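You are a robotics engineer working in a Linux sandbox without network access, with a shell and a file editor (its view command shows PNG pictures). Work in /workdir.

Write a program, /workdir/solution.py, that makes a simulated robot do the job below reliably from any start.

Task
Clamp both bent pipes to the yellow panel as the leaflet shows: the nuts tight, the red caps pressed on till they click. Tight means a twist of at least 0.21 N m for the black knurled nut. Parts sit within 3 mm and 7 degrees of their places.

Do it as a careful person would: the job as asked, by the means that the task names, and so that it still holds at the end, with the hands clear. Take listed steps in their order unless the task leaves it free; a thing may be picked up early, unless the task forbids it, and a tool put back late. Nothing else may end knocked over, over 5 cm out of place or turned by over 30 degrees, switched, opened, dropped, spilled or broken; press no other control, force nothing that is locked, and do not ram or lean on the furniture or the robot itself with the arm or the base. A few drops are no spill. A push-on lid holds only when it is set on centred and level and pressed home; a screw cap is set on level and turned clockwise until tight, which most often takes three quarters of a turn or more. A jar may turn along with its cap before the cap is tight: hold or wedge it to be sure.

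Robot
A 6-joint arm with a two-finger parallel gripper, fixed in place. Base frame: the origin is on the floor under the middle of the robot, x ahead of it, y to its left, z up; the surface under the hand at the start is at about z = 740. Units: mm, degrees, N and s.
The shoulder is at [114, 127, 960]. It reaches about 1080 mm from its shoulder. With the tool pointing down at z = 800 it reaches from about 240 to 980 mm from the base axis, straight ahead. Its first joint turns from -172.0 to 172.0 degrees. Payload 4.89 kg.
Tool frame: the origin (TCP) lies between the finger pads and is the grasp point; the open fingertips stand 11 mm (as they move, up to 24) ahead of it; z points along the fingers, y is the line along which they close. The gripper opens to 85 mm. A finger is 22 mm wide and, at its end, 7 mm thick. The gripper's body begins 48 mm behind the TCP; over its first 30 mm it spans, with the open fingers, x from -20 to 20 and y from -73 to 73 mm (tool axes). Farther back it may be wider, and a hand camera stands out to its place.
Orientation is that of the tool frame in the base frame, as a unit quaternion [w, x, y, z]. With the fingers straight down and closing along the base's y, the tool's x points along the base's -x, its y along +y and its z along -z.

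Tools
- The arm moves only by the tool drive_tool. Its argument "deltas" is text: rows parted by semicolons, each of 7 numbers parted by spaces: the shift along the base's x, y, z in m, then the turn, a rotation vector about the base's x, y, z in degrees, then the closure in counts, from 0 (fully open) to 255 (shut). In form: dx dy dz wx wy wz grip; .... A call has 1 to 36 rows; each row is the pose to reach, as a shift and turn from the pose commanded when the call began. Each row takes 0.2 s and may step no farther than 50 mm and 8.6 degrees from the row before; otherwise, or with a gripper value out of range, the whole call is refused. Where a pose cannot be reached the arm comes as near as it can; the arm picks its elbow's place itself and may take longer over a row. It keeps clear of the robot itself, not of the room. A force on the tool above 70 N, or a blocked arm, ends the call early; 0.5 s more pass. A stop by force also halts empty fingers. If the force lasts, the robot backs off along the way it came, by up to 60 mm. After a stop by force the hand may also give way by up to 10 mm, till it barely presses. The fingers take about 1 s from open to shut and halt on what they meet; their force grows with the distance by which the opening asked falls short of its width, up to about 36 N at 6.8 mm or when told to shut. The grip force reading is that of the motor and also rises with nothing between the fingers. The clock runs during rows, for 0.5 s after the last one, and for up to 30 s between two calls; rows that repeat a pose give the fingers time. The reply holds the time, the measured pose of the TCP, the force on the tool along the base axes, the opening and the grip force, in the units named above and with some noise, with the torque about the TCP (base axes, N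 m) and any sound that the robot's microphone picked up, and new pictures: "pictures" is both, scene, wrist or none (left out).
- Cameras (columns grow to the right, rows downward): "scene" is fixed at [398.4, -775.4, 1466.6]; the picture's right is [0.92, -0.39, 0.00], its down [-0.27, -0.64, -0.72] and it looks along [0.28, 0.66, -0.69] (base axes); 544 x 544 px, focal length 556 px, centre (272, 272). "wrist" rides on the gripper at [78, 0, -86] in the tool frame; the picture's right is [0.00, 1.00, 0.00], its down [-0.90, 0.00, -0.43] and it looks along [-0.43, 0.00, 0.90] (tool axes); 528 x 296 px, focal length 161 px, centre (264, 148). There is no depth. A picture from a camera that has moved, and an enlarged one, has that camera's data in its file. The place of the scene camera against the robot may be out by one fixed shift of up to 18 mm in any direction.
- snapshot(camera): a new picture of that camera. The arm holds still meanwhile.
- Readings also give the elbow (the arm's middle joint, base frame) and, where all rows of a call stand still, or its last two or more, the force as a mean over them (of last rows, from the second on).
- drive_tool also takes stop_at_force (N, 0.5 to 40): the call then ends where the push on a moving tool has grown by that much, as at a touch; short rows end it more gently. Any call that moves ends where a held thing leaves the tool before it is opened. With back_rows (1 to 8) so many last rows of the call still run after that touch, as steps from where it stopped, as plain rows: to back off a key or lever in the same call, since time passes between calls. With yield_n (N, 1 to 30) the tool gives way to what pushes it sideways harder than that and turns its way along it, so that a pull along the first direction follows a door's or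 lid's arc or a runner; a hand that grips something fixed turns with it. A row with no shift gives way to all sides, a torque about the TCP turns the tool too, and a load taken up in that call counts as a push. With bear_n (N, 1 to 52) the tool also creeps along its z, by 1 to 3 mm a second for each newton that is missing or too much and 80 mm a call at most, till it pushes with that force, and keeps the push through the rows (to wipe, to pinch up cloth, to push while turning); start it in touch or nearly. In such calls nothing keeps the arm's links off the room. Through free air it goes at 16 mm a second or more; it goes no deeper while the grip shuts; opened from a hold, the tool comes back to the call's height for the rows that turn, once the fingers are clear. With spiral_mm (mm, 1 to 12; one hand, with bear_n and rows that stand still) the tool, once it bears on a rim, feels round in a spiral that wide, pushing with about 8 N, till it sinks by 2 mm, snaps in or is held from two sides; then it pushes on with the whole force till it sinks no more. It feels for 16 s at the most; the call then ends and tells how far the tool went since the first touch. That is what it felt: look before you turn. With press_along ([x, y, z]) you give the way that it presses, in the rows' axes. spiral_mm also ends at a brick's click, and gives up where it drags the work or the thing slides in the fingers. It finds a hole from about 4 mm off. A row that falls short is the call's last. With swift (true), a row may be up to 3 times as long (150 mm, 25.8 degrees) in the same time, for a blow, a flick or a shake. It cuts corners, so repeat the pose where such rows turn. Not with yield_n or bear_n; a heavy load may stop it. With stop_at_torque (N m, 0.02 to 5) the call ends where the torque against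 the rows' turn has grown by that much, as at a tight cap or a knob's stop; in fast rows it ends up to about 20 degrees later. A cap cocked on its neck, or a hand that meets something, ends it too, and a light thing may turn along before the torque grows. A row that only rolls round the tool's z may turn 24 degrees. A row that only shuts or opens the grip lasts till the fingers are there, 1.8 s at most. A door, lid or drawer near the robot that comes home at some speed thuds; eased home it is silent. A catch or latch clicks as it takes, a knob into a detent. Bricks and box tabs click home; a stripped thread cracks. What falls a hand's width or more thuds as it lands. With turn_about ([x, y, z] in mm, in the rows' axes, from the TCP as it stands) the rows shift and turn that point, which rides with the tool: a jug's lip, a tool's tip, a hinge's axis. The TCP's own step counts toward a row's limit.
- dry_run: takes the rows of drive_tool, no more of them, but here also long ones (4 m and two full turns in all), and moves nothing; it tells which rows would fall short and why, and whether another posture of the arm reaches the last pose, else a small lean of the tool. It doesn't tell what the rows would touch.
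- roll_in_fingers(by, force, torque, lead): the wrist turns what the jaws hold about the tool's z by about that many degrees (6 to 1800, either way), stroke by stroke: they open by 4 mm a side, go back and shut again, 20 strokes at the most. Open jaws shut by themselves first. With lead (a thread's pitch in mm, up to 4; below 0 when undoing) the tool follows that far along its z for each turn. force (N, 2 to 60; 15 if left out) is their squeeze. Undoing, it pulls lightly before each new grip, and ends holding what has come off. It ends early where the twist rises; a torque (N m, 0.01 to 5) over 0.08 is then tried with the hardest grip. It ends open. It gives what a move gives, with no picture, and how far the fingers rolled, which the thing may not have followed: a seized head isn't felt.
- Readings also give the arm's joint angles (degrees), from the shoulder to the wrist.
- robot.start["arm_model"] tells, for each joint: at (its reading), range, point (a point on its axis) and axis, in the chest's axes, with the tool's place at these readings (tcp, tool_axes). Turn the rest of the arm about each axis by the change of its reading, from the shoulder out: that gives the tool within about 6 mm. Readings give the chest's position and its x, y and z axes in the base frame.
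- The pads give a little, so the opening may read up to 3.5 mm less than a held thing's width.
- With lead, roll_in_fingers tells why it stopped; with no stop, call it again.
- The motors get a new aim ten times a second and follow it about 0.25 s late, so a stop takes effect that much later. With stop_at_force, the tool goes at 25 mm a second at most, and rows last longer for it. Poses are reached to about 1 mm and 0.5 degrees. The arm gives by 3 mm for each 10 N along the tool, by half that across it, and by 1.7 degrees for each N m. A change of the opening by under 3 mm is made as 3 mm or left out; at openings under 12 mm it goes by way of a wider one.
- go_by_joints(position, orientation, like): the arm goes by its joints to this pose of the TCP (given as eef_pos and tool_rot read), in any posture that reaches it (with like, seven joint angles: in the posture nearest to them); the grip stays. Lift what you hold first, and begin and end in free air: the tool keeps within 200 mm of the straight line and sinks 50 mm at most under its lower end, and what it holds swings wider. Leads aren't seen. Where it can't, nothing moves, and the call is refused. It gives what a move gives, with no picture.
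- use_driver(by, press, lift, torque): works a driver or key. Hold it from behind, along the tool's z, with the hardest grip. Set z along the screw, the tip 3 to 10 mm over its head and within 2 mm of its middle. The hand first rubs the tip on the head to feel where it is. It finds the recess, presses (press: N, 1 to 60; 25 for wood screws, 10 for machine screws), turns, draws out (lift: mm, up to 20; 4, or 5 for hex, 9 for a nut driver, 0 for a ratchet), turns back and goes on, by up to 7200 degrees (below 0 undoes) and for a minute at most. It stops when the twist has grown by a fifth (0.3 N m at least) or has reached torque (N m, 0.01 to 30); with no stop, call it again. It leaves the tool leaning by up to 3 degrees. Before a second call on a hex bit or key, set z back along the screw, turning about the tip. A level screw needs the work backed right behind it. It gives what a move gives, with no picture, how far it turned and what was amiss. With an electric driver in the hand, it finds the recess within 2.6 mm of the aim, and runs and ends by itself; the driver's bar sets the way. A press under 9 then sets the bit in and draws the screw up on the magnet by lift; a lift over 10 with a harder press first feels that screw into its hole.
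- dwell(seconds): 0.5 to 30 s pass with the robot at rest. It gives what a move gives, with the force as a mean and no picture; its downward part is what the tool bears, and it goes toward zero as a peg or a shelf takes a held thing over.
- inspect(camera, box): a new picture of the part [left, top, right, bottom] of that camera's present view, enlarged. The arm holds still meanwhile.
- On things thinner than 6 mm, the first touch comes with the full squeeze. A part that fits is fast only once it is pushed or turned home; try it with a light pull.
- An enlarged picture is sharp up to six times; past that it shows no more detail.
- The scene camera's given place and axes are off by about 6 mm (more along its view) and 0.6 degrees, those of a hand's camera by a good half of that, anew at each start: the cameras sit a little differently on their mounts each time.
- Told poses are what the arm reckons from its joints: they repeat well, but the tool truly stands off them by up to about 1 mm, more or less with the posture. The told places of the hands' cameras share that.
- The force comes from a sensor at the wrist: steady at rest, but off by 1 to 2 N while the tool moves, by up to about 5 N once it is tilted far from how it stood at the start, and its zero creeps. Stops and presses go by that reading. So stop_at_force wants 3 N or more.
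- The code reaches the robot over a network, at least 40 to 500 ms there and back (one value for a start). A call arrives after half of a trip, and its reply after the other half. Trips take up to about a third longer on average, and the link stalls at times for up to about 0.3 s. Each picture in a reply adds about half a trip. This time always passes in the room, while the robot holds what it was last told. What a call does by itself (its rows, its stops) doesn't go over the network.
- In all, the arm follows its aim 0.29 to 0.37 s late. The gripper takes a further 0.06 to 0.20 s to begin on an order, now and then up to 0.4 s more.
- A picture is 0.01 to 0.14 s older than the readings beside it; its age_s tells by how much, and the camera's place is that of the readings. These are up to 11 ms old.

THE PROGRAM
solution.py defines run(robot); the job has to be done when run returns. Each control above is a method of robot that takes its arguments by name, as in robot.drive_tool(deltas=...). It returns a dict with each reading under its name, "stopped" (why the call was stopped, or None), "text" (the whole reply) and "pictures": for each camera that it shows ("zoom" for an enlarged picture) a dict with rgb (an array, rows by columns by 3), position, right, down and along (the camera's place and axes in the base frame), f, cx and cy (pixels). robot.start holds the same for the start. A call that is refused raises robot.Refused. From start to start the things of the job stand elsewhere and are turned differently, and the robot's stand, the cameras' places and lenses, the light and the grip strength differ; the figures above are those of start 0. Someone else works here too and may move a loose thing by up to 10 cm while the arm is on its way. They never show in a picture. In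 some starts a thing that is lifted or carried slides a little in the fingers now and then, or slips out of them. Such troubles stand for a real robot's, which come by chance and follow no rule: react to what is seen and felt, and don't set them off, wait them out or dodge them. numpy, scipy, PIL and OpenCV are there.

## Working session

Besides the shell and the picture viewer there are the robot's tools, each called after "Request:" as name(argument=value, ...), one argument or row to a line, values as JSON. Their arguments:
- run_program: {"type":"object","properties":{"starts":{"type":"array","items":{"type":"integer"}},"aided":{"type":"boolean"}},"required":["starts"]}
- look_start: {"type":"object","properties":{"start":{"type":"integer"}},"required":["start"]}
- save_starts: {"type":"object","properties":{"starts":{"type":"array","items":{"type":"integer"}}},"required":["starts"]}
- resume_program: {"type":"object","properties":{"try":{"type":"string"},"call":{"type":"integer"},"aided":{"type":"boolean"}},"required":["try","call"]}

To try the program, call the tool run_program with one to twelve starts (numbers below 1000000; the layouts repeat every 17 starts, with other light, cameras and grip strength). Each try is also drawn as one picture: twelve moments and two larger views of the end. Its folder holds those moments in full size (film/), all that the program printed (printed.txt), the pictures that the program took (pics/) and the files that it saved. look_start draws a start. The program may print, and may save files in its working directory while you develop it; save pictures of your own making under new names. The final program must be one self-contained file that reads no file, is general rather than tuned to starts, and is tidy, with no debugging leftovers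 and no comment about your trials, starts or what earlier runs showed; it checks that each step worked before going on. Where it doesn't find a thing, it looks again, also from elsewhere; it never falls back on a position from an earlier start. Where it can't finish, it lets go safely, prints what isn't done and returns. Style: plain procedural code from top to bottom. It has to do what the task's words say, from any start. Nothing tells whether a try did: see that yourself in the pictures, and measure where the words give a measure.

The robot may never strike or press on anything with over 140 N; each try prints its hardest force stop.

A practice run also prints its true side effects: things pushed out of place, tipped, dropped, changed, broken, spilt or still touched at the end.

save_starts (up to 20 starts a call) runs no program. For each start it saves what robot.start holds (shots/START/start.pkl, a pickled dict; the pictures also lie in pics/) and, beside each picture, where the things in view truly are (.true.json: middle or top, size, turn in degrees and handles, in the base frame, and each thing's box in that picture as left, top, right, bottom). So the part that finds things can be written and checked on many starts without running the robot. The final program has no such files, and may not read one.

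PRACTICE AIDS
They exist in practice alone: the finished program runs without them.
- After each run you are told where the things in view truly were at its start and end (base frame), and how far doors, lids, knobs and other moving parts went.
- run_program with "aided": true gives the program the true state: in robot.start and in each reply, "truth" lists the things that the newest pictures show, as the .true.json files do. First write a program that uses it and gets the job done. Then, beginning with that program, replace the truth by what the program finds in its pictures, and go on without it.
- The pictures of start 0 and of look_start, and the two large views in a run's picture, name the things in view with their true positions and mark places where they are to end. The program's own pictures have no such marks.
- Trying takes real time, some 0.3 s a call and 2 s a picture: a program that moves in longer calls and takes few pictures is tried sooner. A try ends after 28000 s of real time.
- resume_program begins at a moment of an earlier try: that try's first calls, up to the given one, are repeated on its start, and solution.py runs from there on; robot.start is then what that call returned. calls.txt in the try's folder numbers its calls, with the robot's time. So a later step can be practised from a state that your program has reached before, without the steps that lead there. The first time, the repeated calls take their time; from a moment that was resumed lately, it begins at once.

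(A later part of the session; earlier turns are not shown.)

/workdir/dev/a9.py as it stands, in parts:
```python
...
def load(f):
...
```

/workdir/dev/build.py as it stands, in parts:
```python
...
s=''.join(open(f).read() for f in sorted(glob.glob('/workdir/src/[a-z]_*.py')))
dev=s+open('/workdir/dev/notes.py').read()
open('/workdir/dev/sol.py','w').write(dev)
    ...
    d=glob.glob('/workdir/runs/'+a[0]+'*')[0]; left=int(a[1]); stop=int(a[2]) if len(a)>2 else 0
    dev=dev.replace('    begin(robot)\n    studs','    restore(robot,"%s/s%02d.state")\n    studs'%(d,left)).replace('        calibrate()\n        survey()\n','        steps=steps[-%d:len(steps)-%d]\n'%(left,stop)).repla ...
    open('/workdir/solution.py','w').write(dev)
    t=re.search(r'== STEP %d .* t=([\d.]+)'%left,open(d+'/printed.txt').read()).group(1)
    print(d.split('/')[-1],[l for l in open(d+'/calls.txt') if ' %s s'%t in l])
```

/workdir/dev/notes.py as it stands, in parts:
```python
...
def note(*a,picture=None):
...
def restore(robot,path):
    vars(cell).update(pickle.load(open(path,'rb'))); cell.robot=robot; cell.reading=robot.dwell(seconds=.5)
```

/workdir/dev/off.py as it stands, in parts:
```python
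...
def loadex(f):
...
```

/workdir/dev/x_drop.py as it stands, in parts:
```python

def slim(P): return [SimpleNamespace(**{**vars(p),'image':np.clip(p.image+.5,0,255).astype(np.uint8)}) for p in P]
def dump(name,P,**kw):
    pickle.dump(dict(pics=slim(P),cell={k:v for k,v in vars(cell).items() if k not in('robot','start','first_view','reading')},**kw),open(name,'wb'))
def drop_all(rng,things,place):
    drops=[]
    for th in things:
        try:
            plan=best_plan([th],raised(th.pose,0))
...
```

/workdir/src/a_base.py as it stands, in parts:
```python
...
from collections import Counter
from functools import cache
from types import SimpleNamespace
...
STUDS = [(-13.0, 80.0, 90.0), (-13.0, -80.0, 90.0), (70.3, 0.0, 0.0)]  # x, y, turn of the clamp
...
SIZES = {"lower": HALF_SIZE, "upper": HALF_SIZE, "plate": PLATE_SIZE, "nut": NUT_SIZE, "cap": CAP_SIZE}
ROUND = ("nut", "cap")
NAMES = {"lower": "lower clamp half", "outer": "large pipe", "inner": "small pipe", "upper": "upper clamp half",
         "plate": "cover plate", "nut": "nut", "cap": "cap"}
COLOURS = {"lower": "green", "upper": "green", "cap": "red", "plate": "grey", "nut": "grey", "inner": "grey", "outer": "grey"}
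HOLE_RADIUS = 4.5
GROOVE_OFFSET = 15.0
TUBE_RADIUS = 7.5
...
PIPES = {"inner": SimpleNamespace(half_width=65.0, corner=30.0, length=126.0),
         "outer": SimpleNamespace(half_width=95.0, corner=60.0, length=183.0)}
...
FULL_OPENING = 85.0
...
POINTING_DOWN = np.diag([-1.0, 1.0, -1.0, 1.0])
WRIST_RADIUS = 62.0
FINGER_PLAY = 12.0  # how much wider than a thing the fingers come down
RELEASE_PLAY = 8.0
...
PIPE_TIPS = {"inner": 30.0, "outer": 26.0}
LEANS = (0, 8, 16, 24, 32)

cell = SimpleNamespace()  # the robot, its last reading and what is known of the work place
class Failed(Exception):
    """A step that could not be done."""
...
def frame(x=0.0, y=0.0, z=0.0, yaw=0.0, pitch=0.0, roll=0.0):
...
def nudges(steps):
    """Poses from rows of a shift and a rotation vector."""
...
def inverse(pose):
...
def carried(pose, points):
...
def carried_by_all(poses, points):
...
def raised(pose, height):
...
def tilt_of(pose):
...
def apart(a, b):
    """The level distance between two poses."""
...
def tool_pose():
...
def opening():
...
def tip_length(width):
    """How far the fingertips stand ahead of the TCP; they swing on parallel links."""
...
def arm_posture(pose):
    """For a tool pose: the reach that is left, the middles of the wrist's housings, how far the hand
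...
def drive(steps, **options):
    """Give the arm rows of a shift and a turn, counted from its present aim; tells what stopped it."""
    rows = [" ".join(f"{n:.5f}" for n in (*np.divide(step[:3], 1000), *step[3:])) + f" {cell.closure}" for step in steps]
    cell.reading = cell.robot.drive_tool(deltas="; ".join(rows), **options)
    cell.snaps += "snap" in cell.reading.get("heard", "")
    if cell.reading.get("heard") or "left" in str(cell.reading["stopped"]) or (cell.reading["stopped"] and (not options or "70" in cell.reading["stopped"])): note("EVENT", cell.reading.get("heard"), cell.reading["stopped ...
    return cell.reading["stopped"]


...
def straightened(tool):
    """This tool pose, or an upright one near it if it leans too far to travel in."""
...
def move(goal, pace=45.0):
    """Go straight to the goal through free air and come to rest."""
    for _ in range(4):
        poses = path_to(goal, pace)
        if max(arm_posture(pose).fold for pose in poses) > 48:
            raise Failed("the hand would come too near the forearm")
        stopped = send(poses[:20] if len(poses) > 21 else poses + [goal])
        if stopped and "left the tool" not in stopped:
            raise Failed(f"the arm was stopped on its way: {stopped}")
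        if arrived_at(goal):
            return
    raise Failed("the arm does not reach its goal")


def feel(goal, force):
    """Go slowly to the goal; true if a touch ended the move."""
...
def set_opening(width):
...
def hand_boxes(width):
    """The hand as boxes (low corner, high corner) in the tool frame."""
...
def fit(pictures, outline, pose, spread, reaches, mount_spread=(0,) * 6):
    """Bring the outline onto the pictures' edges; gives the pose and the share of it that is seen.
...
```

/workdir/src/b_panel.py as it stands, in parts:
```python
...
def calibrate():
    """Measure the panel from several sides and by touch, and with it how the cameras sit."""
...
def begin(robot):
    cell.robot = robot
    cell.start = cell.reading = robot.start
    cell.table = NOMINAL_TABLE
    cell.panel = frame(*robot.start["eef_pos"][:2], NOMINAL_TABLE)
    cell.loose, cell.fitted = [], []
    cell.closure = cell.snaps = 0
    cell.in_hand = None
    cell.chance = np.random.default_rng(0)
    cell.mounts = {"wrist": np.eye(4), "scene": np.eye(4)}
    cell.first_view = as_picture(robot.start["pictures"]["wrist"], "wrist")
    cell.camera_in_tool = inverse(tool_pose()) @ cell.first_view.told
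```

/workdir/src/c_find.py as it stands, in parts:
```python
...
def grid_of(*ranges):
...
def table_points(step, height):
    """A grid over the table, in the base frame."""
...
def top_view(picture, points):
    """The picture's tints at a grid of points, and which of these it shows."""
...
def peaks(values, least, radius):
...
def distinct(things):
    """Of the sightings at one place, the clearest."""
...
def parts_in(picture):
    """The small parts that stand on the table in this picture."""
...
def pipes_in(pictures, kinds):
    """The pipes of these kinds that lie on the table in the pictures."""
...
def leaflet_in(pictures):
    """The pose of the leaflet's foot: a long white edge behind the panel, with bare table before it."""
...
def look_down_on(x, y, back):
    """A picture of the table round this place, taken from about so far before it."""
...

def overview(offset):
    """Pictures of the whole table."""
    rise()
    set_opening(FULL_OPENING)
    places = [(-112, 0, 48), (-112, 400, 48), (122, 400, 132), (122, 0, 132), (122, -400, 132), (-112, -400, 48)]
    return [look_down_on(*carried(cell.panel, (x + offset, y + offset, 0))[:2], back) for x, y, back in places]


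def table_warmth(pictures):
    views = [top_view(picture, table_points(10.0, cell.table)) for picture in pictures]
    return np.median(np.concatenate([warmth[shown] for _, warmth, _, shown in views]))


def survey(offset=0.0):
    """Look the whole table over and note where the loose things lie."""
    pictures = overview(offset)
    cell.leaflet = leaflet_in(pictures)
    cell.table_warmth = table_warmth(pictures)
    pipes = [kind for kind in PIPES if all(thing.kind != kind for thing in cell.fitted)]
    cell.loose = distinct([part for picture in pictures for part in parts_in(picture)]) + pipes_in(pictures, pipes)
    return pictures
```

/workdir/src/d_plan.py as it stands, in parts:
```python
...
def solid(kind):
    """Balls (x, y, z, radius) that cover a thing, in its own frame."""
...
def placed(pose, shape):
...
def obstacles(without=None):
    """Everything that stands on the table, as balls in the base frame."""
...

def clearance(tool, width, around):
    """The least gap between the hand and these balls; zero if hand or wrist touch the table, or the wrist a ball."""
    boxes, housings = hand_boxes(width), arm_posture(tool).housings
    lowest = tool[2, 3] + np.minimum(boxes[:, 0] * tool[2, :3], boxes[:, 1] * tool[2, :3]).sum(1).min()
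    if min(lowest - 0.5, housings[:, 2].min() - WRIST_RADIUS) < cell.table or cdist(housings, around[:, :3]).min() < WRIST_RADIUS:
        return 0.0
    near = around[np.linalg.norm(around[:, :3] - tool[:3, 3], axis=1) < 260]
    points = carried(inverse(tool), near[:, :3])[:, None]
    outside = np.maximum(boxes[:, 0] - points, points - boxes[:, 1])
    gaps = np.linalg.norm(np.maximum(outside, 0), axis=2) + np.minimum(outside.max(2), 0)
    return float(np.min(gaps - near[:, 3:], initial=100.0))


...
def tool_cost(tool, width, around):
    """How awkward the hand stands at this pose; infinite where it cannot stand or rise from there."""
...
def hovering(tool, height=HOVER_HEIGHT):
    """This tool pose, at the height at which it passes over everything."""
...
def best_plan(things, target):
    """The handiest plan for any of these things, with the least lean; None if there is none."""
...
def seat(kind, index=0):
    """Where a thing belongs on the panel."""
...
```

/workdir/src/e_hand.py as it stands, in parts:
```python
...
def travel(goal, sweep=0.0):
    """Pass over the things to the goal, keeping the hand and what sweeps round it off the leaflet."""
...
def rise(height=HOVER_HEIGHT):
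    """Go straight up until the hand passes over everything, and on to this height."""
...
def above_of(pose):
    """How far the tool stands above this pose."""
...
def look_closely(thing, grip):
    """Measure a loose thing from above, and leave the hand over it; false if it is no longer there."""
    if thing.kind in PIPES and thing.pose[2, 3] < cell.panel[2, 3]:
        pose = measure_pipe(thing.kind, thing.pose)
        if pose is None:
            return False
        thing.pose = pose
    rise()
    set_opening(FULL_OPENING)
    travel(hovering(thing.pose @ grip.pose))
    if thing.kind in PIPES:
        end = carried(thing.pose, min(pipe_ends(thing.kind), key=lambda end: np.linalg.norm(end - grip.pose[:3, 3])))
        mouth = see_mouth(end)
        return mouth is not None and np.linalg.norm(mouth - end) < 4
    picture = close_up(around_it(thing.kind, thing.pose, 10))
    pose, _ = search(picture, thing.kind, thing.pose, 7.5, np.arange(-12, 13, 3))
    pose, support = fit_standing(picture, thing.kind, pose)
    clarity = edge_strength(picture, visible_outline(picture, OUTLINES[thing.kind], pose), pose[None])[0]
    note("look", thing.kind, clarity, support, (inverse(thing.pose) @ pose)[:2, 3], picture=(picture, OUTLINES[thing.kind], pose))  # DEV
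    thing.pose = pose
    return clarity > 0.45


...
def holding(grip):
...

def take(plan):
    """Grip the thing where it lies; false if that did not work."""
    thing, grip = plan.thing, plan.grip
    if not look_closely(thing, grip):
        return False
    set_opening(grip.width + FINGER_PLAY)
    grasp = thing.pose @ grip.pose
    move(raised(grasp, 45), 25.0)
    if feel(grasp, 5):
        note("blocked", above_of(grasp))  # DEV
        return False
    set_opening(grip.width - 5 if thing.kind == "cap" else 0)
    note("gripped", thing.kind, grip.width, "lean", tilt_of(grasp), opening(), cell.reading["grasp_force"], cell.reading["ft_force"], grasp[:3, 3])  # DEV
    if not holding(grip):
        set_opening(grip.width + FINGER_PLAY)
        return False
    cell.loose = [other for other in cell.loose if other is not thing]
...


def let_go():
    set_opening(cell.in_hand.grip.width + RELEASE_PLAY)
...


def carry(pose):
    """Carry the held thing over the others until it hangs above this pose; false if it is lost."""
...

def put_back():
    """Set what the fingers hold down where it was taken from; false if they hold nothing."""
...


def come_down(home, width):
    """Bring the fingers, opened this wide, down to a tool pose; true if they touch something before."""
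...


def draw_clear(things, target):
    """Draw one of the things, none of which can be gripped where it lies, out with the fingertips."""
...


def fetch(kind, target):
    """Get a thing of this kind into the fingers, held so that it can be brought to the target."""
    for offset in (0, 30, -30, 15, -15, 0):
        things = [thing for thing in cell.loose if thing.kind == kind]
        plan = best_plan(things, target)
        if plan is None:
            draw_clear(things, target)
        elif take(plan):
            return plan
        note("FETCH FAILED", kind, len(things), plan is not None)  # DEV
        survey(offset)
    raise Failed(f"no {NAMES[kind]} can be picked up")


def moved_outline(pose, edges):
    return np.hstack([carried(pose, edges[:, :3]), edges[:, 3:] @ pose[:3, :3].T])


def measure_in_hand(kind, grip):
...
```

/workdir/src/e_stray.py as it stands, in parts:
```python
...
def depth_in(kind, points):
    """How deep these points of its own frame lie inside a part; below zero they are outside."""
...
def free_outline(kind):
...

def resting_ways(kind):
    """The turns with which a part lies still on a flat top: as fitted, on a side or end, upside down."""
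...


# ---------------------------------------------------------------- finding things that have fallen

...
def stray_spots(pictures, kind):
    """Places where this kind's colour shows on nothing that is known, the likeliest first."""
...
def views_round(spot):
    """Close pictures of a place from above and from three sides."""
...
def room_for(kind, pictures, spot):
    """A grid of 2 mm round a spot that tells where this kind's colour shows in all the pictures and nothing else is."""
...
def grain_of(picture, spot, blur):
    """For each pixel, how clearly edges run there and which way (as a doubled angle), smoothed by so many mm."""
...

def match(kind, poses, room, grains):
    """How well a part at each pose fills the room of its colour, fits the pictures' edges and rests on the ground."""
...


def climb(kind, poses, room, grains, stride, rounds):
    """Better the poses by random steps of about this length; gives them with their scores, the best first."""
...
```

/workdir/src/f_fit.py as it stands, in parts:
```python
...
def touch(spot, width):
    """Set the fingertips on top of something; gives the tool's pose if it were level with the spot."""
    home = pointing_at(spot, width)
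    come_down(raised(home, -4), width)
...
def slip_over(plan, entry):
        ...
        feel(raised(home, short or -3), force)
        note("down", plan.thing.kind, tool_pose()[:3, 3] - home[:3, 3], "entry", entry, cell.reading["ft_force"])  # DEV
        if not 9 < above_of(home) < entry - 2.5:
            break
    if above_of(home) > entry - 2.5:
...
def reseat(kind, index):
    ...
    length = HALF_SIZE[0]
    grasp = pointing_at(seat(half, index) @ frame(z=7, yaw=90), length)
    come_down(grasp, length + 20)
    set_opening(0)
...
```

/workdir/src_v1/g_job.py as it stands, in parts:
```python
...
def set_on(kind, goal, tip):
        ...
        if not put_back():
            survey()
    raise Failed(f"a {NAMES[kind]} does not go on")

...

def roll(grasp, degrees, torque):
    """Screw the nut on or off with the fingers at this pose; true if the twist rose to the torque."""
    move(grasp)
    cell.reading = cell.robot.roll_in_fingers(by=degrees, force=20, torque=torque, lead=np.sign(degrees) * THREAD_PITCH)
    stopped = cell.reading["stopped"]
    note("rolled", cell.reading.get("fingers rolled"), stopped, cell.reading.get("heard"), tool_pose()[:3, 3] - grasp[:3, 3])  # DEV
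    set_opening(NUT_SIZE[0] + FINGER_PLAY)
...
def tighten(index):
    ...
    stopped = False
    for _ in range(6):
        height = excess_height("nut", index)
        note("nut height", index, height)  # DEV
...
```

```bash
cd /workdir && python3 - <<'E'
p='src/e_stray.py'; s=open(p).read()
old=s[s.index('def climb('):]
new='''def climb(poses, merit, pivot, strides, rounds):
    """Better the poses by random shifts and turns about a pivot; gives them with their scores, the best first."""
    scores = merit(poses)
    for _ in range(rounds):
        steps = cell.chance.normal(size=(len(poses), 6)) * strides * (cell.chance.random((len(poses), 6)) < 0.5)
        tried = poses @ pivot @ nudges(steps) @ inverse(pivot)
        new = merit(tried)
        poses, scores = np.where((new > scores)[:, None, None], tried, poses), np.maximum(new, scores)
    order = np.argsort(-scores)
    return poses[order], scores[order]


def survivors(poses, scores, middle, count):
    """Which of these ranked poses are the best, with a handicap for each better one that is much the same."""
    earlier, handicaps = Counter(), []
    for mark in map(tuple, np.round(np.c_[1.5 * poses[:, :3, 2], (poses @ middle)[:, :3, 3] / 25])):
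        handicaps.append(3 * earlier[mark] / count)
        earlier[mark] += 1
    return np.argsort(handicaps - scores)[:count]


def free_pose(kind, pictures, spot):
    """The pose of a part that lies in any way near this spot, and how sure that is."""
    room, middle, count = room_for(kind, pictures, spot), middle_of(kind), 3000
    weights = gaussian_filter(np.maximum(room.values, 0), 3).ravel() ** 4 + 1e-12
    weights *= np.hypot(*(room.points - spot)[:, :2].T) < 40
    poses = nudges(cell.chance.random((count, 1)) * (0, 0, 0, 0, 0, 360)) @ cell.chance.choice(RESTING_WAYS, count)
    poses[::2, :3, :3] = Rotation.from_quat(cell.chance.normal(size=(count // 2, 4))).as_matrix()
    poses[:, :3, 3] = cell.chance.choice(room.points, count, p=weights / weights.sum())
    strides = np.array([1, 1, 1, 6, 6, 0] if kind in ROUND else [1, 1, 1, 3, 3, 3])
    poses, scores = climb(poses @ inverse(middle), partial(match, kind, room, []), middle, 2.5 * strides, 6)
    for blur, keep, rounds in ((2.5, 1500, 3), (2.0, 400, 25), (1.2, 150, 40), (0.7, 40, 70), (0.4, 10, 90)):
        grains = [(picture, grain_of(picture, spot, blur)) for picture in pictures]
        poses = poses[survivors(poses, scores, middle, keep)]
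        poses = np.vstack([poses, turned_over(kind, poses)])
        poses, scores = climb(poses, partial(match, kind, room, grains), middle, 0.7 * blur * strides, rounds)
    results = []
    for index in survivors(poses, scores, middle, 6):
        pose, support = fit(pictures, free_outline(kind), poses[index], (1, 1, 1, 2, 2, 2 * (kind not in ROUND)), (1.2, 0.8, 0.6))
        results.append((pose, scores[index] + 2 * support))
    return max(results, key=lambda result: result[1])


def settled(kind, pose):
    """This pose made exact, if the part all but lies flat on the table."""
    up = pose[2, :3]
    flat = np.round(up) if kind not in ROUND or abs(up[2]) > 0.7 else up * (1, 1, 0) / np.hypot(*up[:2])
    if up @ flat / max(1, np.linalg.norm(flat)) < np.cos(np.radians(6)) or np.linalg.norm(flat) > 1.1:
        return pose
    middle = pose @ middle_of(kind)
    middle[:3, :3] = middle[:3, :3] @ Rotation.align_vectors([up], [flat])[0].as_matrix()
    height = np.linalg.norm(flat * SIZES[kind]) / 2
    if abs(middle[2, 3] - height - cell.table) > 1.5:
        return pose
    middle[2, 3] = cell.table + height
    return middle @ inverse(middle_of(kind))


def examine(kinds, spot):
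    """The part near this spot, taken for whichever of these kinds it stands most like; None if there is none."""
    pictures = views_round(spot)
    if len(pictures) < 3:
        return None
    found = []
    for model in {"lower" if kind == "upper" else kind for kind in kinds}:
        pose, sureness = free_pose(model, pictures, spot)
        note("examined", model, sureness, carried(inverse(cell.panel), pose[:3, 3]), pose[:3, 2], picture=(pictures[1], free_outline(model), pose))  # DEV
        dump_views(pictures, spot, kinds)  # DEV
        twins = {model: pose, "upper": turned_over(model, pose)} if model == "lower" else {model: pose}
        found += [(sureness + twin[2, 2] / 100, kind, twin) for kind, twin in twins.items() if kind in kinds]
    sureness, kind, pose = max(found, key=lambda item: item[0])
    return SimpleNamespace(kind=kind, pose=settled(kind, pose)) if sureness > SURE else None


def missing(kind):
    return NEEDED[kind] > sum(thing.kind == kind for thing in cell.loose + cell.fitted)


def look_for_strays(pictures, colour, hints):
    """Go over the places that show this colour until all the small parts of it are known again."""
    visited = []
    while len(visited) < 7:
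        kinds = [kind for kind in SIZES if COLOURS[kind] == colour and missing(kind)]
        if not kinds:
            return
        spots = [carried(hint.pose, (0, 0, 20)) for hint in hints if hint.kind in SIZES and COLOURS[hint.kind] == colour]
        spots += [*stray_spots(pictures, kinds[0])[:3], *(seat("upper", index)[:3, 3] for index in nearest_studs())]
        spots += [*stray_spots(pictures, kinds[0])[3:]]
        spot = next((spot for spot in spots if all(np.hypot(*(spot - old)[:2]) > 22 for old in visited)), None)
        if spot is None:
            return
        visited.append(spot)
        thing = examine(kinds, spot)
        if thing:
            cell.loose.append(thing)


def nearest_studs():
    """The studs near which something has fallen, the nearest first."""
    distances = [apart(seat("upper", index), frame(*cell.lost_at)) for index in range(len(STUDS))]
    return [index for index in np.argsort(distances) if distances[index] < 100]


# ---------------------------------------------------------------- standing fallen parts up again

def stands_free(thing):
    """Whether a thing stands on the bare table the way up in which it is fitted."""
    foot = thing.pose[2, 3] - TUBE_RADIUS * (thing.kind in PIPES)
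    return thing.pose[2, 2] > 0.9999 and abs(foot - cell.table) < 0.5


def odd_plans(thing, jaw):
    """Random ways to pinch a part along the y of this frame in its middle, and to set it down flat.

    Each has a cost, the grip, and the part's pose over the origin of the table when it is set down."""
    kind, count = thing.kind, 4000
    size = np.abs(np.round(jaw[:3, :3])).T @ SIZES[kind] if kind not in ROUND or jaw[2, 2] < 0.5 else SIZES[kind]
    width, tip = size[1], tip_length(size[1])
    face = grid_of(np.arange(-28, 28.1, 1.0), [width / 2 - 0.15], np.arange(-28, 28.1, 1.0))
    face = face[np.minimum(*(depth_in(kind, carried(jaw, face * (1, side, 1))) for side in (1, -1))) > 0]
    face = face[cell.chance.permutation(len(face))]
    area, face = len(face) / len(face[:200]), face[:200]
    leans, sideways, depth = (cell.chance.uniform(-limit, limit, (count, 1)) for limit in (180, 24, 20))
    tools = nudges(leans * (0, 0, 0, 0, 1, 0)) @ nudges(sideways * (1, 0, 0, 0, 0, 0) + (tip - depth) * (0, 0, 1, 0, 0, 0)) @ POINTING_DOWN
    picks = thing.pose @ jaw @ tools
    bottom = carried(thing.pose, solid(kind)[:, :3])[:, 2].min()
    usable = (picks[:, 2, 2] < -0.42) & (hand_heights(picks, width).min(1) > bottom + 1.3)
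    tools, picks = tools[usable], picks[usable]
    on_pad = carried_by_all(inverse(tools), face)
    touching = (np.abs(on_pad[..., 0]) < 10) & (on_pad[..., 2] < tip - 1) & (on_pad[..., 2] > tip - 25)
    hold = np.minimum(touching.sum(1) * area, 90) + 1e-6
    lever = np.linalg.norm(touching @ face[:, ::2], axis=1) / np.maximum(touching.sum(1), 1)
    plans = []
    for quarter in range(4):
        rest = frame(z=size[0 if quarter % 2 else 2] / 2, pitch=90 * quarter)
        goal, puts = rest @ inverse(jaw), rest @ tools
        heights = np.minimum(hand_heights(puts, width), hand_heights(picks, width) - bottom)
        tips, body = heights.min(1), heights[:, :2].min(1)
        costs = (100 * (1 - goal[2, 2]) + 250 / hold + lever / 4 + 12 * (2 + puts[:, 2, 2] + picks[:, 2, 2])
                 + 6 / np.clip(tips, 0.1, 4) + 60 / np.clip(body, 0.1, 20))
        plans += [SimpleNamespace(thing=thing, cost=costs[i], goal=goal, grip=SimpleNamespace(pose=jaw @ tools[i], width=width))
                  for i in np.flatnonzero((hold > 9) & (puts[:, 2, 2] < -0.42) & (tips > 1.3) & (body > 5))]
    return plans


def jaws_for(kind):
    """Frames in a part's middle along whose y the fingers can close on it."""
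    turns = range(0, 360, 15 if kind in ROUND else 90)
    return [middle_of(kind) @ turn for turn in [frame(yaw=yaw) for yaw in turns] + [frame(roll=90), frame(roll=-90)]]


def free_spots(around, near):
    """The three roomiest places on the table that are not far from a point, nor near the table's edges."""
    points = table_points(15.0, cell.table)[6:-20, 9:-9]
    gaps = cKDTree(around[:, :2]).query(points[..., :2])[0]
    merit = (np.minimum(gaps, 100) - np.linalg.norm(points - near, axis=2) / 15).astype(np.float32)
    best = peaks(merit, -np.inf, 3) & (gaps > 45)
    return points[best][np.argsort(-merit[best])[:3]]


def plan_righting(thing):
    """The best way to take a part as it lies and set it on the bare table, as near upright as can be; or None."""
    around = obstacles(without=thing)
    with_thing = np.vstack([around, placed(thing.pose, solid(thing.kind))])
    spots = free_spots(around, thing.pose[:3, 3])
    plans = [plan for jaw in jaws_for(thing.kind) if abs((thing.pose @ jaw)[2, 1]) < 0.65 for plan in odd_plans(thing, jaw)]
    for upright in (1, 0, -1):
        group = sorted((plan for plan in plans if round(plan.goal[2, 2]) == upright), key=lambda plan: plan.cost)
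        group = group[:150] + group[150::len(group) // 600 + 1]
        for plan in group:
            plan.cost += tool_cost(thing.pose @ plan.grip.pose, plan.grip.width + FINGER_PLAY, with_thing)
        for plan in sorted((plan for plan in group if np.isfinite(plan.cost)), key=lambda plan: plan.cost)[:10]:
            goals = [frame(*spot, yaw) @ plan.goal for spot in spots for yaw in range(0, 360, 20)]
            costs = [tool_cost(goal @ plan.grip.pose, plan.grip.width + RELEASE_PLAY, around) for goal in goals]
            if np.isfinite(min(costs, default=np.inf)):
                plan.goal = goals[np.argmin(costs)]
                return plan
    return None


def right(thing):
    """Take a fallen part and set it on the bare table, a quarter turn nearer to upright; false if it has no grip."""
    plan = plan_righting(thing)
    note("RIGHT", thing.kind, thing.pose[:3, 2], plan and (plan.cost, plan.grip.width, tilt_of(thing.pose @ plan.grip.pose), tilt_of(plan.goal @ plan.grip.pose), plan.goal[:3, 2], plan.goal[:3, 3]))  # DEV
    cell.lost_at = thing.pose[:3, 3]
    if plan is None:
        return False
    if grasp(plan):
        stuck = feel(raised(tool_pose(), 60), 15)
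        if not stuck and carry(plan.goal):
            set_down(plan.goal)
            cell.lost_at = plan.goal[:3, 3]
        let_go()
    return True


def take_stock(offset=0.0):
    """Find all loose things again, and stand those that have fallen upright on the bare table."""
    for _ in range(12):
        pictures, seen = survey(offset)
        unmoved = lambda old, new: stands_free(old) and old.kind == new.kind and apart(old.pose, new.pose) < 4
        hints = [new for new in seen if not any(unmoved(old, new) for old in cell.loose)]
        cell.loose = [old for old in cell.loose if any(unmoved(old, new) for new in seen)]
        for kind in filter(missing, PIPES):
            look_for_pipe(pictures, kind, hints)
        for colour in ("green", "red", "grey"):
            look_for_strays(pictures, colour, hints)
        fallen = [thing for thing in cell.loose if thing.kind in SIZES and not stands_free(thing)]
        note("STOCK", [kind for kind in NEEDED if missing(kind)], [thing.kind for thing in fallen])  # DEV
        if not any(right(thing) for thing in sorted(fallen, key=lambda thing: -(thing.pose @ middle_of(thing.kind))[2, 3])):
            return


def look_for_pipe(pictures, kind, hints):
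    cell.loose += [hint for hint in hints if hint.kind == kind]
'''
s=s.replace(old,new)
s=s.replace('def match(kind, poses, room, grains):','def match(kind, room, grains, poses):')
old=s[s.index('def resting_ways'):s.index('# ---------------------------------------------------------------- finding things that have fallen')]
s=s.replace(old,'''def middle_of(kind):
    return frame(z=SIZES[kind][2] / 2)


def turned_over(kind, poses):
    """The poses of a part that fills the same place upside down."""
    return poses @ frame(z=SIZES[kind][2], roll=180)


RESTING_WAYS = [frame(), frame(roll=90), frame(pitch=90), frame(roll=180)]


''')
open(p,'w').write(s)

p='src/a_base.py'; s=open(p).read()
s=s.replace('import cache','import cache, partial')
s=s.replace('HOLE_RADIUS = 4.5','NEEDED = {"lower": 3, "outer": 1, "inner": 1, "upper": 3, "plate": 3, "nut": 3, "cap": 4}\nHOLE_RADIUS = 4.5')
s=s.replace('LEANS = (0, 8, 16, 24, 32)','LEANS = (0, 8, 16, 24, 32)\nSURE = 2.3  # the least score of a part that is made out where it has fallen')
s=s.replace('''    cell.snaps += "snap"''','''    if "left the tool" in (cell.reading["stopped"] or ""):
        cell.lost_at = tool_pose()[:3, 3]
    cell.snaps += "snap"''')
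open(p,'w').write(s)

p='src/b_panel.py'; s=open(p).read()
s=s.replace("    cell.in_hand = None\n","    cell.in_hand = None\n    cell.lost_at = cell.panel[:3, 3]\n")
open(p,'w').write(s)

p='src/c_find.py'; s=open(p).read()
old=s[s.index('def overview('):]
new='''def table_warmth(pictures):
    views = [top_view(picture, table_points(10.0, cell.table)) for picture in pictures]
    return np.median(np.concatenate([warmth[shown] for _, warmth, _, shown in views]))


def survey(offset=0.0):
    """Look the whole table over; gives the pictures, and the things that seem to stand on it."""
    rise()
    set_opening(FULL_OPENING)
    travel(hovering(straightened(tool_pose()), tool_pose()[2, 3] - cell.table))
    places = [(-112, 0, 48), (-112, 400, 48), (122, 400, 132), (122, 0, 132), (122, -400, 132), (-112, -400, 48)]
    pictures = [look_down_on(*carried(cell.panel, (x + offset, y + offset, 0))[:2], back) for x, y, back in places]
    cell.leaflet = leaflet_in(pictures)
    cell.table_warmth = table_warmth(pictures)
    pipes = [kind for kind in PIPES if all(thing.kind != kind for thing in cell.fitted)]
    return pictures, distinct([part for picture in pictures for part in parts_in(picture)]) + pipes_in(pictures, pipes)
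'''
new=new.replace('travel(hovering(straightened(tool_pose()), tool_pose()[2, 3] - cell.table))','travel(straightened(tool_pose()))')
open(p,'w').write(s.replace(old,new))

p='src/d_plan.py'; s=open(p).read()
s=s.replace('''def clearance(tool, width, around):''','''def hand_heights(tools, width):
    """For each tool pose, how low each of the hand's boxes reaches."""
    boxes, up = hand_boxes(width), tools[..., None, 2, :3]
    return tools[..., None, 2, 3] + np.minimum(boxes[:, 0] * up, boxes[:, 1] * up).sum(-1)


def clearance(tool, width, around):''')
s=s.replace('''    lowest = tool[2, 3] + np.minimum(boxes[:, 0] * tool[2, :3], boxes[:, 1] * tool[2, :3]).sum(1).min()
    if min(lowest - 0.5, housings[:, 2].min() - WRIST_RADIUS) < cell.table or cdist''','''    lowest = min(hand_heights(tool, width).min() - 0.5, housings[:, 2].min() - WRIST_RADIUS)
    if lowest < cell.table or cdist''')
open(p,'w').write(s)

p='src/e_hand.py'; s=open(p).read()
old=s[s.index('def take(plan):'):s.index('def let_go')]
new='''def grasp(plan):
    """Grip the thing where it lies; false if that did not work."""
    thing, grip = plan.thing, plan.grip
    home = thing.pose @ grip.pose
    cell.lost_at = thing.pose[:3, 3]
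    if come_down(home, grip.width + FINGER_PLAY, 45) and above_of(home) > 1:
        note("blocked", above_of(home))  # DEV
        return False
    set_opening(grip.width - 5 if thing.kind == "cap" else 0)
    note("gripped", thing.kind, grip.width, "lean", tilt_of(home), opening(), cell.reading["grasp_force"], cell.reading["ft_force"], home[:3, 3])  # DEV
    if not holding(grip):
        set_opening(grip.width + FINGER_PLAY)
        return False
    forget(thing)
    cell.in_hand = plan
    grip.held = inverse(tool_pose()) @ thing.pose
    return True


def forget(thing):
    cell.loose = [other for other in cell.loose if other is not thing]


'''
s=s.replace(old,new)
old=s[s.index('def put_back():'):s.index('def draw_clear')]
new='''def set_down(pose):
    """Lower the held thing, which hangs above this pose, until it touches."""
    home = pose @ inverse(cell.in_hand.grip.held)
    move(hovering(home))
    move(raised(home, 25), 25.0)
    feel(raised(home, -8), 4)
    note("set down", above_of(home), cell.reading["ft_force"], opening())  # DEV


def put_back():
    """Set what the fingers hold down where it was taken from; false if they hold nothing."""
    plan = cell.in_hand
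    held = plan is not None and holding(plan.grip)
    note("PUT BACK", held)  # DEV
    held = held and carry(plan.thing.pose)
    if held:
        set_down(plan.thing.pose)
        held = holding(plan.grip)
        cell.loose += [plan.thing] * held
    if plan:
        let_go()
    rise()
    return held


def come_down(home, width, slowly=25):
    """Bring the fingers, opened this wide, down to a tool pose; true if they touch something before."""
    rise()
    set_opening(width)
    travel(hovering(home))
    move(raised(home, slowly), 25.0)
    return feel(home, 4)


'''
s=s.replace(old,new)
old=s[s.index('def fetch('):s.index('def moved_outline')]
new='''def fetch(kind, target):
    """Get a thing of this kind into the fingers, held so that it can be brought to the target."""
    for offset in (0, 30, -30, 15, -15, 0):
        things = [thing for thing in cell.loose if thing.kind == kind and (kind in PIPES or stands_free(thing))]
        plan = best_plan(things, target)
        if plan is None:
            draw_clear(things, target)
        elif look_closely(plan.thing, plan.grip) and grasp(plan):
            return plan
        else:
            cell.lost_at = plan.thing.pose[:3, 3]
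            forget(plan.thing)
        note("FETCH FAILED", kind, len(things), plan is not None)  # DEV
        take_stock(offset)
    raise Failed(f"no {NAMES[kind]} can be picked up")


'''
s=s.replace(old,new).replace('    cell.lost_at = thing.pose[:3, 3]\n    if come_down','    if come_down')
s=s.replace('if thing.kind in PIPES and thing.pose[2, 3] < cell.panel[2, 3]:','if thing.kind in PIPES and stands_free(thing):')
s=s.replace('    return clarity > 0.45\n','    return clarity > 0.45 and support > 0.58\n')
open(p,'w').write(s)

p='src/g_job.py'; s=open(p).read()
s=s.replace('            survey()\n','            take_stock()\n').replace('        survey()\n','        _, cell.loose = survey()\n').replace('    for _ in range(4):\n        plan = fetch','    for _ in range(6):\n        plan = fetch')
s=s.replace('grasp = pointing_at','home = pointing_at').replace('def roll(grasp','def roll(home').replace('move(grasp)','move(home)').replace('- grasp[:3, 3]','- home[:3, 3]').replace('come_down(grasp','come_down(home').replace('roll(grasp','roll(home')
open(p,'w').write(s)
p='src/f_fit.py'; s=open(p).read()
s=s.replace('grasp = pointing_at','home = pointing_at').replace('come_down(grasp','come_down(home')
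s=s.replace('''        if not 9 < above_of(home) < entry - 2.5:
''','''        if not holding(plan.grip):
            return None
        if not 9 < above_of(home) < entry - 2.5:
''')
open(p,'w').write(s)
p='dev/build.py'; s=open(p).read()
s=s.replace("'        calibrate()\\n        survey()\\n'","'        calibrate()\\n        _, cell.loose = survey()\\n'")
open(p,'w').write(s)
open('dev/notes.py','a').write('''def slim(P): return [SimpleNamespace(**{**vars(p),'image':np.clip(p.image+.5,0,255).astype(np.uint8)}) for p in P]
def dump(name,P,**kw):
    pickle.dump(dict(pics=slim(P),cell={k:v for k,v in vars(cell).items() if k not in('robot','start','first_view','reading','chance')},**kw),open(name,'wb'))
_ex=[0,None]
def dump_views(P,spot,kinds):
    if P is not _ex[1]: _ex[0]+=1; _ex[1]=P; dump('ex%02d.pkl'%_ex[0],P,spot=spot,kinds=kinds); print('   ex%02d'%_ex[0])
''')
s=open('dev/notes.py').read().replace("cell.robot=robot; cell.reading","cell.robot=robot; cell.chance=np.random.default_rng(0); vars(cell).setdefault('lost_at',cell.panel[:3,3]); cell.reading")
open('dev/notes.py','w').write(s)
E
grep -n "survey\|take(" src/*.py; python3 dev/build.py; cd dev; cat > u9.py <<'E'
from off import *
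import time
d=loadex('../runs/046_start52/ex01.pkl'); cell.chance=np.random.default_rng(0)
cell.start=pickle.load(open('../shots/1/start.pkl','rb'))
for kind in ('lower','plate','nut','cap'):
    for R in [frame(roll=180),frame(roll=90),frame(pitch=90)][:2 if kind in ROUND else 3]:
        m=cell.panel@frame(-120,260,0,cell.chance.uniform(0,360))@R; m[2,3]=cell.table+np.linalg.norm(m[2,:3]*SIZES[kind])/2
        th=SimpleNamespace(kind=kind,pose=settled(kind,m@inverse(middle_of(kind))))
        t=time.time(); pl=plan_righting(th)
        if pl is None: print(kind,th.pose[:3,2],None); continue
        a,b=th.pose@pl.grip.pose,pl.goal@pl.grip.pose; w=pl.grip.width
        print(kind,th.pose[2,:3],'->',pl.goal[2,:3],'cost %.1f w %.1f'%(pl.cost,w),'leans %.0f %.0f'%(tilt_of(a)*np.sign(a[2,0]),tilt_of(b)*np.sign(b[2,0])),'tips %.1f %.1f'%tuple(hand_heights(x,w).min()-cell.table for x in(a,b)),'body %.0f %.0f'%tuple(hand_heights(x,w)[:2].min()-cell.table for x in(a,b)),'roll %.0f %.0f fold %.0f %.0f'%(arm_posture(a).roll,arm_posture(b).roll,arm_posture(a).fold,arm_posture(b).fold),carried(inverse(cell.panel),pl.goal[:3,3]),'%.1f s'%(time.time()-t))
E
python3 u9.py
```

```text
src/c_find.py:290:def survey(offset=0.0):
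src/e_stray.py:409:        pictures, seen = survey(offset)
src/g_job.py:180:        _, cell.loose = survey()
lower [ 0.  0. -1.] -> [-1.  0.  0.] cost 122.9 w 30.0 leans 50 -40 tips 4.3 10.0 body 29 21 roll -29 -8 fold 30 -6 [-138.65  260.01   16.  ] 0.4 s
lower [0. 1. 0.] -> [0. 0. 1.] cost 23.8 w 56.0 leans 56 -34 tips 7.7 5.7 body 23 26 roll 16 -8 fold -22 -5 [-130.  260.  -12.] 0.2 s
lower [-1.  0.  0.] -> [0. 0. 1.] cost 24.0 w 30.0 leans 54 -36 tips 14.0 3.5 body 34 22 roll 83 -8 fold -54 -5 [-130.  260.  -12.] 0.2 s
plate [ 0. -0. -1.] -> [-1.  0.  0.] cost 124.9 w 36.0 leans 47 -43 tips 2.1 15.2 body 30 18 roll 30 -8 fold -29 -7 [-135.3  260.    16. ] 0.2 s
plate [0. 1. 0.] -> [0. 0. 1.] cost 31.0 w 56.0 leans -34 56 tips 5.2 1.8 body 25 17 roll 2 35 fold 1 -40 [-115.  245.  -12.] 0.1 s
plate [-1.  0.  0.] -> [0. 0. 1.] cost 27.2 w 36.0 leans 56 -34 tips 5.8 2.0 body 23 24 roll 64 -7 fold -53 -5 [-130.  260.  -12.] 0.2 s
nut [ 0.  0. -1.] -> [ 1. -0.  0.] cost 131.8 w 30.0 leans 57 -33 tips 2.4 2.2 body 18 28 roll 10 -8 fold -15 -5 [-137.8   260.01    3.  ] 0.3 s
nut [0. 1. 0.] -> [0. 0. 1.] cost 30.8 w 30.0 leans -35 55 tips 1.4 5.7 body 22 25 roll -18 -3 fold -12 4 [-115.  245.  -12.] 0.1 s
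cap [ 0.  0. -1.] -> [0.71 0.71 0.  ] cost 133.7 w 20.7 leans 58 -32 tips 2.5 2.3 body 17 31 roll 16 -8 fold -25 -5 [-138.5   260.01   -1.65] 0.3 s
cap [0. 1. 0.] -> [0. 0. 1.] cost 42.6 w 20.7 leans -36 54 tips 1.6 3.2 body 20 24 roll -75 -3 fold -35 3 [-130.  260.  -12.] 0.1 s
```

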